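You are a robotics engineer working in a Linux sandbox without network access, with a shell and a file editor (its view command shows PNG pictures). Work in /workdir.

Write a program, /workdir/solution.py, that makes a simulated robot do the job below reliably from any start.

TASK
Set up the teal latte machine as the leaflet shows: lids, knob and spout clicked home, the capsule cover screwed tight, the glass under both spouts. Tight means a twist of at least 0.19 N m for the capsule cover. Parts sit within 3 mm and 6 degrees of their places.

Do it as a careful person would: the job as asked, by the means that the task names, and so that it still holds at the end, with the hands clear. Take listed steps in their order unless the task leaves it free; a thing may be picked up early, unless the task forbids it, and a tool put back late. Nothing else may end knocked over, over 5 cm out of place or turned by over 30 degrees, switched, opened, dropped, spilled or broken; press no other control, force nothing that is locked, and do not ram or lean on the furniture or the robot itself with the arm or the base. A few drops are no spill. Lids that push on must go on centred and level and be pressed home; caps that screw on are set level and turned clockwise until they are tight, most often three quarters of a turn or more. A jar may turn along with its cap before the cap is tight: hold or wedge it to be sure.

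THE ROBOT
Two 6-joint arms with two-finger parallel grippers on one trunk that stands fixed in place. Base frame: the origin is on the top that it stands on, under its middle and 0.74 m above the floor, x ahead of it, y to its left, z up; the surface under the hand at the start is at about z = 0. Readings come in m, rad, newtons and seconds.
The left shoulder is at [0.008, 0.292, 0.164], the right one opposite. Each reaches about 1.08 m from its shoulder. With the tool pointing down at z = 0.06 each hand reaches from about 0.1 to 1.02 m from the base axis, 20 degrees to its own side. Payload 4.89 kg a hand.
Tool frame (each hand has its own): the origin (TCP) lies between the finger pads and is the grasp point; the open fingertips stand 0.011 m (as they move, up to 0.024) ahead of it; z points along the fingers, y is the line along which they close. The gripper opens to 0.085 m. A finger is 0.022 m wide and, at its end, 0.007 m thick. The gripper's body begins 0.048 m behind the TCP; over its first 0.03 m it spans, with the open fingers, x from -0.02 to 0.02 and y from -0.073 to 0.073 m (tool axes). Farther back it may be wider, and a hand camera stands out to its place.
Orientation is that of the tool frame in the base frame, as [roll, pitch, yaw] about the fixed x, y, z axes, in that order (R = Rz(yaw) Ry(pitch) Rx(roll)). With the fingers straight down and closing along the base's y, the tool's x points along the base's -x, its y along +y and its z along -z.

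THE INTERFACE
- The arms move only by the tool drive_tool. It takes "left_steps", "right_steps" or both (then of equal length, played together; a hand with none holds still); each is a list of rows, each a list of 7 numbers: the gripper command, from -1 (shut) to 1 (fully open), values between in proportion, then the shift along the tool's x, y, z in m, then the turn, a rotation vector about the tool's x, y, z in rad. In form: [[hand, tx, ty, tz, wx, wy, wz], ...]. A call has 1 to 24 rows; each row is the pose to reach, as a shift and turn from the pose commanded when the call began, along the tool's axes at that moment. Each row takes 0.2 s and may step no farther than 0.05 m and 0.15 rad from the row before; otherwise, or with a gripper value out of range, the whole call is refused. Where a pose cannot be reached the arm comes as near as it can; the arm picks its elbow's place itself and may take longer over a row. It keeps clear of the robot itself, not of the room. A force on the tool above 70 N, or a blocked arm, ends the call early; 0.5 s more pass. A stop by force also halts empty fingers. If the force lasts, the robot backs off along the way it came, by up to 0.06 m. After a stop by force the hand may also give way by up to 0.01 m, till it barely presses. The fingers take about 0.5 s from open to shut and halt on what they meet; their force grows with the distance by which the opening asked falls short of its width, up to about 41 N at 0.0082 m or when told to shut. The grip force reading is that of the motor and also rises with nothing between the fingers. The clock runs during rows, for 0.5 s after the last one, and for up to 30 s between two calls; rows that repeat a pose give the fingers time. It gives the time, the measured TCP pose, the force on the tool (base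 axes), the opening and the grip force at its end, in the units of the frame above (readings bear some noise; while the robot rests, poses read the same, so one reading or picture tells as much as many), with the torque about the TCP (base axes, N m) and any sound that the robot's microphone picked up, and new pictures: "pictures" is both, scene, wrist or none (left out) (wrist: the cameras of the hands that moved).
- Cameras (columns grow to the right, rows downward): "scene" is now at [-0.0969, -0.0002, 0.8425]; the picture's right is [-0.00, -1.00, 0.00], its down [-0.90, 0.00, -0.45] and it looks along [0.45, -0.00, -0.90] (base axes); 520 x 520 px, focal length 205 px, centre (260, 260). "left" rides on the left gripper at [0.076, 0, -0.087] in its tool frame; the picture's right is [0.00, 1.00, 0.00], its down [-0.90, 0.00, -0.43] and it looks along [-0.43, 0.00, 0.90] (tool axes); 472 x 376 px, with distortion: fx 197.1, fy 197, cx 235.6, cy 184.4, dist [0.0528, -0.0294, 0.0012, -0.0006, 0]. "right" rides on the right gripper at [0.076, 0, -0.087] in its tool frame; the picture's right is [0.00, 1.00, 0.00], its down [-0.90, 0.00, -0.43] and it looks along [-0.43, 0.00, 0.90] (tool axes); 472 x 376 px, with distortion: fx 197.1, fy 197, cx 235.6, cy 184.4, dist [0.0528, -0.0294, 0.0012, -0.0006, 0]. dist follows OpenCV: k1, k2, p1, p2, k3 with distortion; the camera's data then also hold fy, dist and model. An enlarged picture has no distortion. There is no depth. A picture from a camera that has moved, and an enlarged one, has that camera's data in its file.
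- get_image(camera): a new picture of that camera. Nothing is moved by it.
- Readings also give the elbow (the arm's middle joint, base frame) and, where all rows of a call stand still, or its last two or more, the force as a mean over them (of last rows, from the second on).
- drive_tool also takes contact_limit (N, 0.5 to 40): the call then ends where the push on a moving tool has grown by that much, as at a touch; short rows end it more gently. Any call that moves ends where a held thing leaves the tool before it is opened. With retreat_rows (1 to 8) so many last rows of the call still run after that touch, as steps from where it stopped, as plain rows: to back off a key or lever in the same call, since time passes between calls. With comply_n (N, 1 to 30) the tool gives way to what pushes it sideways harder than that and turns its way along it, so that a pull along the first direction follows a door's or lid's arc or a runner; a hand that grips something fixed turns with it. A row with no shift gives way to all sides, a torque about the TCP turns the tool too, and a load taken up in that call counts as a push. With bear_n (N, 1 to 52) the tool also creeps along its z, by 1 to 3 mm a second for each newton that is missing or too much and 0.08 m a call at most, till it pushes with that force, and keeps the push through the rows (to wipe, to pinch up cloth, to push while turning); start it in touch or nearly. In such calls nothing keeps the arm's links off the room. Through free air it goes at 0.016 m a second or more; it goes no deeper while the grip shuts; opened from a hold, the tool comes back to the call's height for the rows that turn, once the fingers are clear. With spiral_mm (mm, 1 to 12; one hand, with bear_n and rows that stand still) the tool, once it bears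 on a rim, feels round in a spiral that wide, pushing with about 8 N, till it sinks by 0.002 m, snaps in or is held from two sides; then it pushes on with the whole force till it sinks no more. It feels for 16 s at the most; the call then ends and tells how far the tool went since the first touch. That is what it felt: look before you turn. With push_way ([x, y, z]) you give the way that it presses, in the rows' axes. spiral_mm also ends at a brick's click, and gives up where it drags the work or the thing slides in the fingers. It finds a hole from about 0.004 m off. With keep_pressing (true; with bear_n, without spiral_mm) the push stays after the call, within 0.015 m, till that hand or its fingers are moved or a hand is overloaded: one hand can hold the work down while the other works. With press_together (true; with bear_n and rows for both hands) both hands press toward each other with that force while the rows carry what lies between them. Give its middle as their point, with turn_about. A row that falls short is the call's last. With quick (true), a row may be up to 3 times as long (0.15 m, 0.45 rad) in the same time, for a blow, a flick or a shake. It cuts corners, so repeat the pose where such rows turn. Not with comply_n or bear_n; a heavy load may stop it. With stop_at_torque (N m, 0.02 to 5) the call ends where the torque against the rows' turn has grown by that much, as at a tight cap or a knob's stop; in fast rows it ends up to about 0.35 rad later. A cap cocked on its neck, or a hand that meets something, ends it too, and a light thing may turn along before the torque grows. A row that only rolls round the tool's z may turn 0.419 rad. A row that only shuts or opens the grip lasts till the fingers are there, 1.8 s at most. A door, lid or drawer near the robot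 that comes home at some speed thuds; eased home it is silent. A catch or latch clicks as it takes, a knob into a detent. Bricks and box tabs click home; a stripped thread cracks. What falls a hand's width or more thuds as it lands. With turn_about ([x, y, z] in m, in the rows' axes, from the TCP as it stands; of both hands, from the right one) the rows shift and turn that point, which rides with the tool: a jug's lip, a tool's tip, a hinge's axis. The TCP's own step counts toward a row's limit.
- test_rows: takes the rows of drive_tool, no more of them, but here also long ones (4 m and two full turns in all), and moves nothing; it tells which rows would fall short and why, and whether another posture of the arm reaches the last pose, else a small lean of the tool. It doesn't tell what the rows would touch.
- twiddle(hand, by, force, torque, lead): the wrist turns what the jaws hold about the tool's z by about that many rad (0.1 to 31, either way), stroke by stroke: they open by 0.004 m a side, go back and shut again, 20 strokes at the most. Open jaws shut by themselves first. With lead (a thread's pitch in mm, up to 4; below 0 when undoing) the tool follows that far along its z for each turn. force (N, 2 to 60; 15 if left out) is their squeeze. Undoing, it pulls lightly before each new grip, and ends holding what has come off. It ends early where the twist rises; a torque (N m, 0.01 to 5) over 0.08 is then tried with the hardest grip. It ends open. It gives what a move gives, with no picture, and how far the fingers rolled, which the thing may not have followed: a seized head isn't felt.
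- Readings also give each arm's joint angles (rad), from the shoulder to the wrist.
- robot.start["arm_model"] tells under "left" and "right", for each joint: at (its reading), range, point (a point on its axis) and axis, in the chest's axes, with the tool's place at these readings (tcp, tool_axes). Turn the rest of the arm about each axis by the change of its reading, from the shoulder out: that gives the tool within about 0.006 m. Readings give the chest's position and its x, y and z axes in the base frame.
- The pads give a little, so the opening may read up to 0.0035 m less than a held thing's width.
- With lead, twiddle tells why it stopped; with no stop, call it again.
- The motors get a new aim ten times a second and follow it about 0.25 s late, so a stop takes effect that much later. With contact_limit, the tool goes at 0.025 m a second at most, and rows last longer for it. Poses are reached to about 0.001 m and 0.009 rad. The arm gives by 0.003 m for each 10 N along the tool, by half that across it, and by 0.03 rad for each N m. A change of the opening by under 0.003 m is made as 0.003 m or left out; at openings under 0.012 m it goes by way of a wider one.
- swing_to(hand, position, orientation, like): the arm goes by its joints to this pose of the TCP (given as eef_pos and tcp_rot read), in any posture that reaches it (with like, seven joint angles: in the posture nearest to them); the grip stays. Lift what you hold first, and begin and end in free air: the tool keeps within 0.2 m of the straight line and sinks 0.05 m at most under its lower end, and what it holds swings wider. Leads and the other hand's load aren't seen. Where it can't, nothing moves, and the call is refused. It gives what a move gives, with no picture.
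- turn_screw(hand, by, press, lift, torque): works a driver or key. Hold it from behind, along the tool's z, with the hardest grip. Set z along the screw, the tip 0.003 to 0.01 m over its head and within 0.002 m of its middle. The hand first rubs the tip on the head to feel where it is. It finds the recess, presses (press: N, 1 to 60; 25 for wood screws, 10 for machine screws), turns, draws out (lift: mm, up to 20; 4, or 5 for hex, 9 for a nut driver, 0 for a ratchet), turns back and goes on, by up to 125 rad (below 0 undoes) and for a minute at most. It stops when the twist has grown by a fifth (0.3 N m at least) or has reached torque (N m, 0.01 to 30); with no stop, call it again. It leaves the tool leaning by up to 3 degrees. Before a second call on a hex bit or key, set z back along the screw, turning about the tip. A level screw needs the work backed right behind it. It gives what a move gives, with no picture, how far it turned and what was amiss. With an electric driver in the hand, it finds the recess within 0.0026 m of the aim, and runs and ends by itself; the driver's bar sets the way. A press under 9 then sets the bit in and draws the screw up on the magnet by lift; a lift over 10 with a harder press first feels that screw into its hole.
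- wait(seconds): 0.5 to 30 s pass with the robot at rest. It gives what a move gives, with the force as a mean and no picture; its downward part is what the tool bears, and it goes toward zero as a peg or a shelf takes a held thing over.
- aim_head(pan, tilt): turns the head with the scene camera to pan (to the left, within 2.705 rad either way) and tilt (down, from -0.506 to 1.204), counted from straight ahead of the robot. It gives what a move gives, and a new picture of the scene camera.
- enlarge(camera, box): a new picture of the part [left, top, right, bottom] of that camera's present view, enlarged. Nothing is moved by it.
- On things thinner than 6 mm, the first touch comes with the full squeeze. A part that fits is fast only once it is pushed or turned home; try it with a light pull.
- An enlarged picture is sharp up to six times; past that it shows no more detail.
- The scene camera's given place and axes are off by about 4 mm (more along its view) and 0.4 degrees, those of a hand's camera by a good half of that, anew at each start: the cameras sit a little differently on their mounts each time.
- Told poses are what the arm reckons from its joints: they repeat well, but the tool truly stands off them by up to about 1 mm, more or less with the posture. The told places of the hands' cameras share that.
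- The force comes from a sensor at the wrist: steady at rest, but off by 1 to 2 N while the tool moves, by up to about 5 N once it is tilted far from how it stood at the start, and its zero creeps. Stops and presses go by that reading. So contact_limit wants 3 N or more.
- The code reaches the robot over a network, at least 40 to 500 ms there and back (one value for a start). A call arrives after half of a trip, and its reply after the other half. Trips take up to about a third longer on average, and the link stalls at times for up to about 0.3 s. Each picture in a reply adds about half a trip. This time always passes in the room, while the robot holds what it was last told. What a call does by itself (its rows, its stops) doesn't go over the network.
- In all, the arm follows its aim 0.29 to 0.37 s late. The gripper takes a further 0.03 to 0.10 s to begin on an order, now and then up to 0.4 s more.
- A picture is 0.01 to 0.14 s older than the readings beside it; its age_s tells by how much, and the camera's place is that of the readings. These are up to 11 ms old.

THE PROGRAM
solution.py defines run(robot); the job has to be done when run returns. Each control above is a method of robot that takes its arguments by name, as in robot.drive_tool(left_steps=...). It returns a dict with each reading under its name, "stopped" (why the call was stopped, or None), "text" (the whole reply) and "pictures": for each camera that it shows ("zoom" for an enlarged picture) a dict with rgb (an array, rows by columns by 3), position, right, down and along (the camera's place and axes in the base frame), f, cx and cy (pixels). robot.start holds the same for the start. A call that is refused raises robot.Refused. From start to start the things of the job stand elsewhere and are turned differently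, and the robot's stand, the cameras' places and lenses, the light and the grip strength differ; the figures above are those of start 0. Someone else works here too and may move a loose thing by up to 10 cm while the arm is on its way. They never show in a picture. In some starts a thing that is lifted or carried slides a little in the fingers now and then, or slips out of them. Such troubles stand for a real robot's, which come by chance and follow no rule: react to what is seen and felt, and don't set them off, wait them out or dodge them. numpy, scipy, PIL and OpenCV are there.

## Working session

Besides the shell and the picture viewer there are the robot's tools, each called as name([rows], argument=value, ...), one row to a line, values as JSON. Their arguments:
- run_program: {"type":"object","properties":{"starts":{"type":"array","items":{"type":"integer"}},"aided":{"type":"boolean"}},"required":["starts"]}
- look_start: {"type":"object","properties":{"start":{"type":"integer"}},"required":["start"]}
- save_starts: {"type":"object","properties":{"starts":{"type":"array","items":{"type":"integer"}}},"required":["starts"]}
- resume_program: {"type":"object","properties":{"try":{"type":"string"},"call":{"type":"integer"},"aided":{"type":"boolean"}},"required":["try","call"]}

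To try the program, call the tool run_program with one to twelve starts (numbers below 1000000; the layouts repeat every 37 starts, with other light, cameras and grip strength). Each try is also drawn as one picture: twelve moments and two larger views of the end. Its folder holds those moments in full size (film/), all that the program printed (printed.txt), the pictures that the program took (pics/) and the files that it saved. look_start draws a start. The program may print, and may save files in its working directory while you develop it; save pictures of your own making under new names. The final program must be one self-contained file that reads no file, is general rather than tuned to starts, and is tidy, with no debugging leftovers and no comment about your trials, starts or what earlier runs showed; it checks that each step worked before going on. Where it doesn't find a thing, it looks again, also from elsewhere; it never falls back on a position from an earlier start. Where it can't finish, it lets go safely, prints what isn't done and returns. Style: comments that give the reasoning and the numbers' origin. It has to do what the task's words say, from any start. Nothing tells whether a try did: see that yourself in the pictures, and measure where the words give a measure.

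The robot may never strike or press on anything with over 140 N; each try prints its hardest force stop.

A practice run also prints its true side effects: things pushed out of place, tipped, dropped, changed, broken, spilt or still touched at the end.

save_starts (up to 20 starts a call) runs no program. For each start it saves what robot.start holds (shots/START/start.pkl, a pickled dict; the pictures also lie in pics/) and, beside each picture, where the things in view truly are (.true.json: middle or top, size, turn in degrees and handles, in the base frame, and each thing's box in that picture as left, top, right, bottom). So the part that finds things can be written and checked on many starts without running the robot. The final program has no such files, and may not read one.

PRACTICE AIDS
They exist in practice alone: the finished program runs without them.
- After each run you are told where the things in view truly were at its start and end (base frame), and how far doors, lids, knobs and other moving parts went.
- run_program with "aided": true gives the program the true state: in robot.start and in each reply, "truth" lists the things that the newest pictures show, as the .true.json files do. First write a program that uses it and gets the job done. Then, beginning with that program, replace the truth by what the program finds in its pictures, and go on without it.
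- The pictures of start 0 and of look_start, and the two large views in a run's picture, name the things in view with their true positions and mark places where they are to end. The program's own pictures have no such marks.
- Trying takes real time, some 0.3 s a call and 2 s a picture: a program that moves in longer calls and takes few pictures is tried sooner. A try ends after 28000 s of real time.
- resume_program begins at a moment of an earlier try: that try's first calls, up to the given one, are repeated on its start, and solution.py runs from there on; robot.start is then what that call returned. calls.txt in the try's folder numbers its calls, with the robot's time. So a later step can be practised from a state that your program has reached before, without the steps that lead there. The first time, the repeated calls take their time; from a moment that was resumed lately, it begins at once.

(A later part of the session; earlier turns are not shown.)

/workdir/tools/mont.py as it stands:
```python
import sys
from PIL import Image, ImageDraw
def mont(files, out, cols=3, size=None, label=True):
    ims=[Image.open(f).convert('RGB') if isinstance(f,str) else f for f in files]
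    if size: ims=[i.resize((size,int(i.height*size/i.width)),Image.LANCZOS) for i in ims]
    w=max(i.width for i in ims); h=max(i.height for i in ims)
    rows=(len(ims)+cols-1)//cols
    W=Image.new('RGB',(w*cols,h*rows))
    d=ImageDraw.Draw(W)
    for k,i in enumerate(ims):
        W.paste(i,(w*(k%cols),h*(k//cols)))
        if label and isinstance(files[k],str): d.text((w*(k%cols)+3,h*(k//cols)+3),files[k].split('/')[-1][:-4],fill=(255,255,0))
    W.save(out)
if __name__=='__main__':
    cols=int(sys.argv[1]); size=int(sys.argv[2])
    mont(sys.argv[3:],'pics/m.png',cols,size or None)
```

```bash
cd /workdir && cat src/a_geom.py src/b_shape.py src/c_kit.py
```

```text
import copy
import functools
import itertools
import math
import re
from collections import Counter, namedtuple
from dataclasses import dataclass

import cv2
import numpy as np
from scipy.spatial.transform import Rotation

MM = 1e-3
DEG = math.pi / 180
UP = np.array([0., 0., 1.])
# Turns a shift in mm and a rotation vector in degrees into m and rad.
MM_DEG = np.repeat([MM, DEG], 3)


# ------------------------------------------------------------------ poses
# A pose is a 4 x 4 matrix; lengths are in m, angles in rad.

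def shift(x=0., y=0., z=0.):
    T = np.eye(4)
    T[:3, 3] = x, y, z
    return T


def turn(x=0., y=0., z=0.):
    """The pose that turns by this rotation vector."""
    T = np.eye(4)
    T[:3, :3] = cv2.Rodrigues(np.array([x, y, z], float))[0]
    return T


def nudge(v):
    """Shift v[:3] and rotation vector v[3:] as one pose."""
    return shift(*v[:3]) @ turn(*v[3:6])


def standing(x, y, yaw, z=0.):
    return shift(x, y, z) @ turn(z=yaw)


def inv(T):
    U = np.eye(4)
    U[:3, :3] = T[:3, :3].T
    U[:3, 3] = -T[:3, :3].T @ T[:3, 3]
    return U


def apply(T, points):
    return np.asarray(points, float) @ T[:3, :3].T + T[:3, 3]


def raised(T, height):
    return shift(z=height) @ T


def between(A, B, share):
    """The pose this far along the straight way from A to B."""
    step = inv(A) @ B
    return A @ shift(*step[:3, 3] * share) @ turn(*rotvec(step) * share)


def rotvec(T):
    return Rotation.from_matrix(T[:3, :3]).as_rotvec()


def yaw_of(T):
    return math.atan2(T[1, 0], T[0, 0])


def lean_of(T):
    """Angle between a pose's z and the vertical."""
    return math.acos(min(1., max(-1., T[2, 2])))


def wrap(angle, period=2 * math.pi):
    return (angle + period / 2) % period - period / 2


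def norm(v):
    return float(np.linalg.norm(v))


def unit(v):
    return v / np.maximum(np.linalg.norm(v, axis=-1, keepdims=True), 1e-12)


# ----------------------------------------------------------------- shapes

def rounded(a, b, r, facets):
    """Corners, anticlockwise, of a rectangle of half sizes a, b with corner radius r."""
    r = max(r, 1e-4)
    steps = np.linspace(0, 1, facets + 1) if facets else np.array([.5])
    out = []
    for quarter, (sx, sy) in enumerate(((1, 1), (-1, 1), (-1, -1), (1, -1))):
        t = (quarter + steps) * math.pi / 2
        out.append(np.c_[sx * (a - r) + r * np.cos(t), sy * (b - r) + r * np.sin(t)])
    return np.vstack(out)


class Shape:
    """The edges of a thing as a camera sees them, the convex solids that hide edges, and the
    rounded blocks that the arms keep clear of.

    Sizes are given in mm. Each edge sample has a point, a tangent and the normals of
    the two faces that meet there. A crease shows if either face is turned to the
    camera; any other edge only where it is the outline. 'tone' tells, where it is
    known, whether the left of the tangent (seen from above) is the lighter side. Last come
    the sample's weight and the length of the straight stretch that it lies on.
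    """
    SPACING = 2.5

    def __init__(self, clear=False):
        self.clear = clear
        self.samples = np.zeros((0, 16))
        self.solids, self.blocks = [], []

    def _edges(self, starts, ends, normals_a, normals_b, crease, at, tone=0):
        rows = []
        for p, q, a, b, sharp in zip(starts, ends, normals_a, normals_b, crease):
            length = norm(q - p)
            if length < .2:
                continue
            count = max(1, round(length / self.SPACING))
            turned = at[:3, :3] @ np.c_[(q - p) / length, a, b]
            for k in range(count):
                point = apply(at, (p + (q - p) * (k + .5) / count) * MM)
                rows.append([*point, *turned.T.ravel(), sharp, tone, min(1., length / self.SPACING), length * MM])
        if rows:
            self.samples = np.vstack([self.samples, rows])

    def body(self, a, b, r, levels, at=(0, 0), frame=None, edges='creases', hides=True):
        """A convex body: a rounded rectangle, drawn in by an inset at each level (z, inset).

        edges is 'creases', 'outline' (for a body whose corners are rounded off) or None.
        """
        at = (np.eye(4) if frame is None else frame) @ shift(at[0] * MM, at[1] * MM)
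        low, high = levels[0][0], levels[-1][0]
        self.blocks.append((at @ shift(z=(low + high) / 2 * MM), np.array([a, b, (high - low) / 2, r]) * MM))
        facets = 10 if r == a == b else 3 if r else 0
        rings = [np.c_[rounded(a - d, b - d, r - d, facets), np.full(4 * facets + 4, z)]
                 for z, d in levels]
        if r == a == b:
            rings = [np.delete(ring, np.s_[facets::facets + 1], 0) for ring in rings]
        side = unit(np.roll(rings[0], -1, 0) - rings[0])
        up = np.tile(UP, (len(side), 1))
        faces = [-up] + [unit(np.cross(side, hi - lo)) for lo, hi in zip(rings, rings[1:])] + [up]
        planes = np.vstack([np.c_[n, -(n * ring).sum(1) * MM] for n, ring in zip(faces[1:-1], rings)]
                           + [[0, 0, -1, low * MM], [0, 0, 1, -high * MM]])
        if hides and not self.clear:
            middle, size = self.blocks[-1]
            self.solids.append((planes @ inv(at), middle[:3, 3], norm(size[:3])))
        if not edges:
            return self
        limit = math.cos(50 * DEG) if edges == 'creases' else -1
        for ring, below, above in zip(rings, faces, faces[1:]):
            self._edges(ring, np.roll(ring, -1, 0), below, above, (below * above).sum(1) < limit, at)
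        for lo, hi, face in zip(rings, rings[1:], faces[1:]):
            before = np.roll(face, 1, 0)
            self._edges(lo, hi, before, face, (before * face).sum(1) < limit, at)
        return self

    def box(self, a, b, z0, z1, at=(0, 0), **more):
        return self.body(a, b, 0, [(z0, 0), (z1, 0)], at, **more)

    def drum(self, r, levels, at=(0, 0), **more):
        return self.body(r, r, r, levels, at, **more)

    def hollow(self, a, b, floor, top, wall):
        """Give a body that hides nothing by itself a floor and four walls that do. a, b: half its inner sizes."""
        blocks = list(self.blocks)
        self.box(a, b, 0, floor, edges=None)
        for side in (-1, 1):
            self.box(wall / 2, b + wall / 2, floor, top, (side * (a + wall / 2), 0), edges=None)
            self.box(a, wall / 2, floor, top, (0, side * (b + wall / 2)), edges=None)
        self.blocks = blocks
        return self

    def mark(self, a, b, r, z, at=(0, 0), tone=0, face=1):
        """A closed line on a face that looks up (or, with face -1, down).

        Its tone is +1 if it is lighter inside, -1 if darker.
        """
        ring = rounded(a, b, r, 10 if r == a == b else 3 if r else 0)[::face]
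        return self.line(np.vstack([ring, ring[:1]]) + at, z, tone, face)

    def ring(self, r, z, at=(0, 0), tone=0, face=1):
        return self.mark(r, r, r, z, at, tone, face)

    def line(self, corners, z, tone=0, face=1):
        points = np.c_[corners, np.full(len(corners), z)].astype(float)
        normals = np.tile(face * UP, (len(points) - 1, 1))
        self._edges(points[:-1], points[1:], normals, normals, np.ones(len(normals)), np.eye(4), tone)
        return self

    def shown(self, eye):
        """Which samples show from this point of the shape's own frame."""
        s = self.samples
        sight = eye - s[:, :3]
        a, b = (s[:, 6:9] * sight).sum(1) > 0, (s[:, 9:12] * sight).sum(1) > 0
        mask = np.where(s[:, 12] > 0, a | b | self.clear, a != b)
        mask[mask] = ~self.hides(s[mask, :3], eye, -.3 * MM)
        return mask

    def hides(self, points, eye, grow):
        """Which points lie behind the solids, when these are grown by so much."""
        hidden = np.zeros(len(points), bool)
        rays = unit(points - eye)
        for planes, middle, radius in self.solids:
            offset = middle - eye
            near = ~hidden & (offset @ offset - (rays @ offset) ** 2 < (radius + 2 * MM) ** 2)
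            if not near.any():
                continue
            start = points[near] @ planes[:, :3].T + (planes[:, 3] - grow)
            end = planes[:, :3] @ eye + planes[:, 3] - grow
            with np.errstate(divide='ignore', invalid='ignore'):
                t = start / (start - end)
            enter = np.where(start > 0, np.where(end < 0, t, 2.), 0.).max(1)
            leave = np.where((end > 0) & (start <= 0), t, 1.).min(1)
            hidden[near] = enter < leave
        return hidden

    def rod(self, r, start, end, **more):
        """A round rod between two points."""
        way = np.subtract(end, start, dtype=float)
        axis = unit(np.cross(UP, way)) * math.acos(way[2] / norm(way))
        frame = shift(*np.multiply(start, MM)) @ turn(*axis)
        return self.drum(r, [(0, 0), (norm(way), 0)], frame=frame, **more)

    def heights(self, pose):
        """The lowest and the highest z of the blocks, with the shape at this pose."""
        ends = []
        for frame, size in self.blocks:
            up = pose[2] @ frame
            half = np.abs(up[:3]) @ (size[:3] - (size[3], size[3], 0)) + size[3] * norm(up[:2])
            ends += [up[3] - half, up[3] + half]
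        return min(ends), max(ends)

    def hull(self):
        """At most 80 points, spread evenly over the edges."""
        points = self.samples[:, :3]
        chosen, gaps = [], np.full(len(points), np.inf)
        while len(chosen) < 80 and gaps.max() > 3 * MM:
            chosen.append(points[gaps.argmax()])
            gaps = np.minimum(gaps, np.linalg.norm(points - chosen[-1], axis=1))
        return np.array(chosen)



# ------------------------------------------------------------- the gripper
# Sizes in mm and tool axes, measured in pictures that one hand took of the other.

def fingertip(width):
    """How far the fingertips stand ahead of the TCP: they swing on links of 57 mm."""
    return .0245 - .0572 + math.sqrt(.0572 ** 2 - (width / 2 - .005) ** 2)


def finger_joints(width):
    """Half the opening, the fingertip's z, and the (y, z) of the joints of a finger's links."""
    half, tip = width / 2 / MM, fingertip(width) / MM
    knuckle = np.array([57, -64]) + np.array([7, -25]) * width / .085
    return half, tip, np.array([(13, -80), (half + 8, tip - 43), (half + 26, tip - 51), knuckle, (35, -90)])


@functools.lru_cache
def hand_shape(width):
    """What the hand hides from the cameras."""
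    half, tip, joints = finger_joints(width)
    shape = Shape().body(18, 34, 12, [(-100, 0), (-50, 4)], edges=None).drum(38, [(-200, 0), (-100, 0)], edges=None)
    for side in (-1, 1):
        shape.box(10.5, 3.3, tip - 38, tip - 1, (0, side * (half + 4)), edges=None)
        shape.box(8, 3, tip - 40, tip - 6, (0, side * (half + 10)), edges=None)
        for (a, b), depth in zip(zip(joints, joints[1:]), (18, 13, 13, 13)):
            y, z = b - a
            frame = shift(0, side * a[0] * MM, a[1] * MM) @ turn(x=math.atan2(-side * y, z))
            shape.box(depth, 6, -3, math.hypot(y, z) + 3, frame=frame, edges=None)
    return shape


@functools.lru_cache
def hand_balls(width):
    """Balls (x, y, z, radius in m) that fill the hand: those of the fingers, and the rest."""
    half, tip, joints = finger_joints(width)
    fingers = [(x, half + 3.5, tip - z, 3.5) for x in (-7.5, 0, 7.5) for z in (3.5, 11, 21, 33)]
    fingers += [(x, half + 8, tip - z, 5) for x in (-3, 3) for z in (11, 21, 33)]
    body = [(x, *(a + (b - a) * share), 8) for (a, b), depth in zip(zip(joints, joints[1:]), (12, 7, 7, 7))
            for x in (-depth, depth) for share in (.5, 1)]
    body += [(0, 9, -64, 17), (0, 25, -84, 19)]
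    fingers, body = (np.vstack([side, np.multiply(side, (1, -1, 1, 1))]) for side in (fingers, body))
    body = np.vstack([body, [(0, 0, -z, 40) for z in (115, 140, 170, 200)],
                      [(-42, 0, -95, 18), (-42, 0, -112, 18), (82, 0, -99, 21), (54, 0, -108, 12)]])
    return fingers * MM, body * MM


@dataclass(eq=False)
class Grip:
    """The tool's pose in a part's frame, the part's width there, the tilt in degrees, and how little it is liked."""
    tool: np.ndarray
    width: float
    tilt: float
    cost: float


def tool_at(point, yaw, tilt, width):
    """The tool with its fingertips' middle at this point.

    With yaw and tilt 0 the fingers point down and close along y, with the camera towards -x;
    a tilt leans the hand towards its camera's side.
    """
    return shift(*point) @ turn(z=yaw) @ turn(y=math.pi - tilt) @ shift(z=-fingertip(width))


def grips(width, low, yaws=(0,), tilts=(0, 15, -15, 30, -30, 45, -45), ahead=(0,), best_tilt=0, cost=0):
    """Ways to hold a part where it is this wide, with no fingertip lower than 'low' (mm).

    Yaws and tilts are in degrees; 'ahead' moves the fingertips along the pads' width.
    """
    out = []
    for yaw, tilt, step in itertools.product(yaws, tilts, ahead):
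        # The lower corner of a tilted pad, which is 22 mm wide, sets the height.
        point = apply(turn(z=yaw * DEG), [step * MM, 0, (low + 11 * abs(math.sin(tilt * DEG))) * MM])
        out.append(Grip(tool_at(point, yaw * DEG, tilt * DEG, width * MM), width * MM, abs(tilt),
                        cost + abs(tilt - best_tilt) / 15))
    return out


def slanted(width, height, yaws=(0,), tilts=(45, 60, 90, 120, 135, 180), up=0):
    """Ways to hold a fallen part, with the fingertips at this height of its axis (mm), tilted to either side.

    Going from one slant to the opposite one, the hand turns the part by a quarter. 'up' moves the pads
    along their width, away from the bench. Pads that stand square reach 4 mm past the axis.
    """
    return [Grip(tool_at((0, 0, height * MM), yaw * DEG, tilt * DEG, width * MM)
                 @ shift(up * MM * np.sign(tilt), 0, 4 * MM * (tilt % 90 == 0)),
                 width * MM, abs(tilt), abs(abs(tilt) % 90 - 45) / 30)
            for yaw in yaws for tilt in {*tilts, *np.negative(tilts)} - {-180}]


def endwise(width, middle, past, tilts=(0,)):
    """Ways to hold a fallen part with the fingers closing along its axis, at this point (x, z) and so far past it.

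    They serve to take it away from what it has rolled against.
    """
    frame = shift(middle[0] * MM, 0, middle[1] * MM)
    return [Grip(frame @ turn(x=side * 90 * DEG) @ grip.tool, grip.width, 90, grip.cost)
            for side in (1, -1) for grip in grips(width, -past, (0, 180), tilts, cost=2)]


def by_the_nozzle():
    """Ways to hold the spout that lies on its side: by its nozzle, whose axis is 4 mm over the bench.

    The pads' corners reach 3.5 mm past that axis. They close level, though the spout slopes by 4 degrees.
    Unless the camera is on the side of the spout's top, a finger hides its head.
    """
    nozzle = shift(-.053, 0, .004) @ turn(y=28.3 * DEG)
    return [Grip(nozzle @ grip.tool, grip.width, 90, grip.cost + 4 * (grip.tool[2, 0] < 0)) for tilt in (36, 45, 52, 58)
            for grip in slanted(8, 0, (86, 94, 266, 274), (tilt,), up=11 - 3.5 / math.cos(tilt * DEG))]


# ----------------------------------------------------- the machine's parts
# All sizes (mm) were measured in the hand cameras' pictures. A thing's frame stands under
# its middle; the machine's x runs to its right and its y to its back.

class Thing:
    """period: the turn after which it looks the same (0: round). colours: what it looks like.

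    rests: how it stands on the bench, with a span of headings. falls: the same for how it may lie after a fall.
    """

    def __init__(self, name, shape, period=2 * math.pi, colours=()):
        self.name, self.shape, self.period, self.colours = name, shape, period, colours
        self.height = shape.samples[:, 2].max(initial=0)
        self.radius = np.hypot(*shape.samples[:, :2].T).max(initial=0)
        self.rests, self.falls = [(np.eye(4), (0, period))], []


class Part(Thing):
    """A thing that has a seat on a host.

    depth: how far (mm) it sinks between first entering the seat and being home. catch: the last
    stretch of that, which takes a push or a thread.
    """

    def __init__(self, name, shape, period, colours, grips, host, seat, depth, catch=0, round_=False):
        super().__init__(name, shape, period, colours)
        self.grips, self.host = grips, host
        self.seat, self.depth, self.catch = shift(*np.multiply(seat, MM)), depth * MM, catch * MM
        # The turns that make no difference to a grip or to the seat.
        self.turns = [turn(z=a) for a in np.arange(0, 6.28, 15 * DEG if round_ or not period else period)]
        self.fallen_grips = []

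    def may_fall(self, attitudes, fallen_grips):
        """Note how it may come to lie, as (roll, pitch, spin about its own axis) in degrees, and how it is held then."""
        self.fallen_grips = fallen_grips
        for roll, pitch, spin in np.multiply(attitudes, DEG):
            pose = turn(roll, pitch) @ turn(z=spin)
            points = apply(pose, self.shape.samples[:, :3])
            middle = (points.min(0) + points.max(0)) / 2
            rest = shift(-middle[0], -middle[1], -points[:, 2].min()) @ pose
            self.falls.append((rest, (0, self.period if lean_of(pose) > 179 * DEG else 2 * math.pi)))


def machine_shape():
    shape = Shape()
    for half, middle in ((58.5, -84.5), (55.5, 87.5)):
        shape.box(half, 85, 3, 28, (middle, 0), hides=False)
    shape.box(29, 47, 3, 28, (3, 38), edges=None, hides=False).line([(-26, -9), (32, -9)], 28)
    shape.box(143, 85, 0, 4, edges=None)
    shape.mark(38.7, 28.2, 0, 28, (95, -45)).mark(43.7, 28.2, 0, 28, (-91, 20)).ring(8, 13, (-91, 20), 1)
    shape.body(41.5, 41.5, 5, [(28, 0), (172, 0), (174, .8), (175, 2.5)], (3, 38), edges='outline')
    shape.body(34, 21, 3, [(138, 0), (172, 0), (173.5, .6), (174.5, 2)], (3, -23.5), edges='outline')
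    shape.drum(7, [(127, 3), (138, 0)], (3, -35), edges=None)
    shape.drum(22.5, [(175, 0), (183, 0)], (3, 25.2), edges=None, hides=False)
    shape.ring(22.5, 183, (3, 25.2), 1).ring(20.5, 183, (3, 25.2), -1)
    for i, j in itertools.product(range(-2, 3), repeat=2):
        shape.mark(1.3, 1.3, 0, 175, (3 + 4.7 * i, 25.2 + 4.7 * j), -1)
    return shape


def grid_shape():
    shape = Shape()
    for slot in range(6):
        shape.mark(19.3, 2, 0, 14, (0, (slot - 2.5) * 9.5)).mark(19.3, 2, 0, 0, (0, (slot - 2.5) * 9.5), face=-1)
    # Each slot fits the next one too, so the slots must not outvote the outline.
    shape.samples[:, 14] *= np.where(np.abs(shape.samples[:, 3]) > .5, .2, 1)
    return shape.box(28, 37, 6, 14).box(24.5, 33.5, 0, 5.5, edges='outline')


def vessel_shape(half, height):
    """A clear box with walls of 2.5 mm, whose rim is lighter than its surroundings."""
    shape = Shape(clear=True).body(half, 27, 4, [(0, 0), (height, 0)], edges='outline')
    return shape.mark(half, 27, 4, height, tone=1).mark(half - 2.5, 24.5, 2, height, tone=-1)


def frothing_lid_shape():
    shape = Shape().box(38, 27.5, 6, 30).box(34.3, 23.6, 0, 6, edges='outline')
    for hole in ((-26, -13), (14, 4)):
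        shape.ring(8.3, 30, hole, -1).ring(6, 30, hole, 1).ring(4.8, 30, hole, -1)
    return shape


MACHINE = Thing('machine', machine_shape(), colours=('teal',))
TRAY = Part('drip tray',
            Shape().body(28, 37, 4, [(0, 2), (2, 0), (23.3, 0), (24, .7)], edges='outline', hides=False)
            .hollow(25.6, 34.6, 6, 24, 2).mark(26, 35, 2, 24).mark(23.5, 32.5, 0, 6.4, tone=1),
            math.pi, ('grey',),
            grips(56, 6, (90,), (12, 20, 28, 0), (-30,), 12) + grips(56, 6, (90,), (-24, -32), (30,), -24, 1.5)
            + grips(56, 6, (90,), cost=2) + grips(74, 6, cost=2),
            MACHINE, (3, -45, 8), 20)
GRID = Part('drip grid', grid_shape(), math.pi, ('grey', 'cream'),
            grips(56, 7, (90,), (12, 18, 26, 34), (-24, -14), 18) + grips(56, 7, (90,), (-34, -42), (24, 14), -34, 1.5)
            + grips(56, 7, (90,), (0,), cost=2) + grips(74, 7, cost=2),
            TRAY, (0, 0, 18), 6)
TANK = Part('water tank', vessel_shape(42.5, 140), math.pi, ('clear',),
            grips(54, 108), MACHINE, (-91, 20, 13), 15)
TANK_LID = Part('tank lid',
                Shape().body(43, 27.5, 2, [(6, 1), (7, 0), (11, 0), (12, 1)], edges='outline')
                .body(21.5, 6, 2.5, [(12, 0), (24.5, 0), (26, 1.5)], edges='outline')
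                .box(39.3, 23.7, 0, 6, edges='outline'),
                math.pi, ('grey',), grips(12, 13.5) + grips(43, 13.5, (90,), cost=1.5), TANK, (0, 0, 134), 6, catch=2)
CAPSULE = Part('capsule',
               Shape().drum(18.3, [(0, 0), (1, 0)], edges='outline')
               .drum(14.7, [(1, 0), (23, 2.6), (26, 4.2)], edges='outline').ring(10.5, 26),
               0, ('purple',), grips(26.5, 10), MACHINE, (3, 25.2, 175), 8)
COVER = Part('capsule cover',
             Shape().drum(27.5, [(0, 0), (32, 0), (34, 2.1)], edges='outline').ring(25.4, 34)
             .body(21.2, 5, 2, [(34, 0), (45, 0), (46, 1)], edges='outline'),
             math.pi, ('grey',), grips(55, 12, tilts=(0, 20, -20)), MACHINE, (3, 25.2, 175), 8, catch=3.3,
             round_=True)
CONTAINER = Part('milk container', vessel_shape(37.5, 95), math.pi, ('clear',),
                 grips(54, 63) + grips(75, 63, (90,), cost=2), MACHINE, (95, -45, 13), 15)
FROTHING_LID = Part('frothing lid', frothing_lid_shape(), 2 * math.pi, ('cream',),
                    grips(55, 9, (0, 180)) + grips(76, 9, (90, 270), cost=2), CONTAINER, (0, 0, 89), 6, catch=2)
TUBE = Part('suction tube',
            Shape().drum(4.3, [(0, 0), (111, 0)], edges='outline').drum(8.05, [(111, 0), (125, 0)]).ring(2, 125, tone=-1),
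            0, ('grey', 'cream'), grips(16, 112.5), FROTHING_LID, (14, 4, -81), 111)
KNOB = Part('froth knob',
            Shape().drum(14, [(0, 0), (20, 0), (22, 2)], edges='outline').ring(12, 22).ring(9, 0, face=-1),
            0, ('brown',), grips(28, 4), TUBE, (0, 0, 111), 14, catch=2)
SPOUT = Part('milk spout',
             Shape().drum(4.3, [(0, 0), (12, 0)], edges='outline')
             .drum(7.9, [(12, 0), (28.2, 0), (30, 1.8)], edges='outline').ring(6.1, 30)
             .rod(4, (0, 0, 20.5), (-46, 0, 17), edges='outline').rod(4, (-46, 0, 17), (-53, 0, 4), edges='outline'),
             2 * math.pi, ('grey',), grips(16, 14.5, (0, 180)), FROTHING_LID, (-26, -13, 18), 12, catch=2)
GLASS = Part('glass',
             Shape(clear=True).drum(27.75, [(0, 5.4), (76.3, 0)], edges='outline')
             .ring(27.75, 76.3, tone=1).ring(24.7, 76.3, tone=-1).ring(19.8, 6.5, tone=1),
             0, ('clear',), grips(52.5, 42, (0,), (-70, -60, -52, -45, -38, 45, 55, 0), best_tilt=-60),
             GRID, (0, -1, 14), 0)
# The leaflet's order.
PARTS = [TRAY, GRID, TANK, TANK_LID, CAPSULE, COVER, CONTAINER, FROTHING_LID, TUBE, KNOB, SPOUT, GLASS]

# The attitudes follow from the shapes. The grid and the tank lid don't stay on their edges: let go
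# at 75 degrees, they tip over onto their feet.
FLAT_SIDES = [(90, 0, 0), (0, 90, 0), (180, 0, 0)]
TRAY.may_fall(FLAT_SIDES, slanted(56, 12, (90,)) + slanted(74, 12))
GRID.may_fall([(75, 0, 0), (180, 0, 0)], slanted(56, 4.5, (90,), (135,)) + slanted(56, 3, (90,), (120,))
              + slanted(56, 9, (90,), (180,)) + slanted(74, 9, tilts=(180,)))
TANK.may_fall(FLAT_SIDES, slanted(54, 115, tilts=(45, 90)) + slanted(54, 25, tilts=(135, 180)))
TANK_LID.may_fall([(75, 0, 0), (0, 75, 0), (147, 0, 0)], slanted(55, 9, tilts=(120, 135, 180))
                  + slanted(78.6, -3, (90,), (130,)) + slanted(78.6, 1, (90,), (180,)))
CAPSULE.may_fall([(0, 105.7, 0), (0, 180, 0)],
                 slanted(26.5, 15, tilts=(45, 60, 75)) + slanted(36.6, 9, tilts=(135, 150, 180)))
COVER.may_fall([(0, 90, spin) for spin in (0, 45, 90, 135)] + [(0, 150, 90), (0, 180, 0)],
               slanted(55, 18) + endwise(46, (0, 23), 3))
CONTAINER.may_fall(FLAT_SIDES, slanted(54, 70, tilts=(45, 90)) + slanted(75, 70, (90,), (45, 90))
                   + slanted(54, 25, tilts=(135, 180)))
FROTHING_LID.may_fall(FLAT_SIDES + [(-90, 0, 0), (0, -90, 0)], slanted(55, 18, (0, 180)) + slanted(76, 18, (90, 270)))
TUBE.may_fall([(0, 88.1, 0)], slanted(16, 118.4, tilts=(60,), up=-2) + slanted(16, 117, tilts=(90,))
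              + [grip for height in (30, 60, 90) for grip in slanted(8.6, height, tilts=(90,))])
KNOB.may_fall([(0, 90, 0), (0, 180, 0)], slanted(28, 11) + endwise(22, (0, 11), 3))
# From its head the spout is brought onto its side, by way of a stand with the arm up from which it rolls over.
SPOUT.may_fall([(90, 0, 4.3), (-90, 0, -4.3), (0, 98, 0), (0, 192, 0)],
               by_the_nozzle() + slanted(15.8, 21, tilts=(45, 140, 180)) + endwise(30, (0, 15), 5, (0, 25, -25))
               + endwise(8, (-27, 18.5), 4.5, (0, 25, -25)))
GLASS.may_fall([(0, 86, 0), (0, 180, 0)], slanted(52.5, 50, tilts=(45, 90)) + slanted(48, 24, tilts=(135, 180))
               + endwise(76, (0, 38), 3))

# The tube and the spout are stuck in a wooden block, at these places; the spout sags in its hole.
BLOCK = Thing('drying block', Shape().box(40, 20, 0, 36, (22.5, 0)).box(22.5, 20, 0, 26, (-40, 0)), colours=('brown',))
IN_BLOCK = {TUBE: shift(.0465, 0, .006), SPOUT: shift(-.0023, 0, .024) @ turn(y=-3 * DEG)}
TUBE.rests = SPOUT.rests = []

# The leaflet (A3) leans back by 28 degrees on a riser. Its stand also tells where the
# bench's walls and the pendant lamp are, and from where on the bench belongs to the neighbouring job.
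LEAFLET = Thing('leaflet', Shape().box(210, 1, 0, 301, frame=shift(0, -.0925, .1) @ turn(x=-28.3 * DEG))
                .box(220, 103, 0, 100, (0, -3), edges=None), colours=('grey', 'cream'))
LEAFLET.rests = [(np.eye(4), (-120 * DEG, -60 * DEG))]
ROOM = Thing('room', Shape().box(100, 900, 0, 1500, (-710, 0), edges=None).box(1500, 100, 0, 1500, (0, 195), edges=None)
             .box(300, 60, 0, 75, (740, -200), edges=None).box(300, 120, 0, 380, (880, 0), edges=None)
             .box(200, 400, 0, 200, (990, -300), edges=None)
             .drum(320, [(725, 0), (1400, 0)], (285, -630), edges=None, hides=False))

# In the base frame: the bench's top, and the mast of the scene camera.
BENCH = Thing('bench', Shape().box(2000, 2000, -100, 0, edges=None, hides=False))
MAST = Thing('mast', Shape().drum(58, [(0, 0), (42, 0)], edges=None).box(98, 31, 0, 118, (-15, 0), edges=None)
             .rod(38, (-8, 0, 100), (-100, 0, 500), edges=None)
             .rod(45, (-100, 0, 500), (-130, 0, 900), edges=None, hides=False))
```

```bash
cd /workdir && python3 tools/mont.py 3 420 runs/020_start232/fits/0099_milk_container.jpg runs/020_start232/fits/0110_milk_container.jpg runs/020_start232/fits/0114_milk_container.jpg runs/020_start232/fits/0117_milk_container.jpg runs/020_start232/pics/110_zoom.png runs/020_start232/pics/116_zoom.png
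```

```text
(no output)
```

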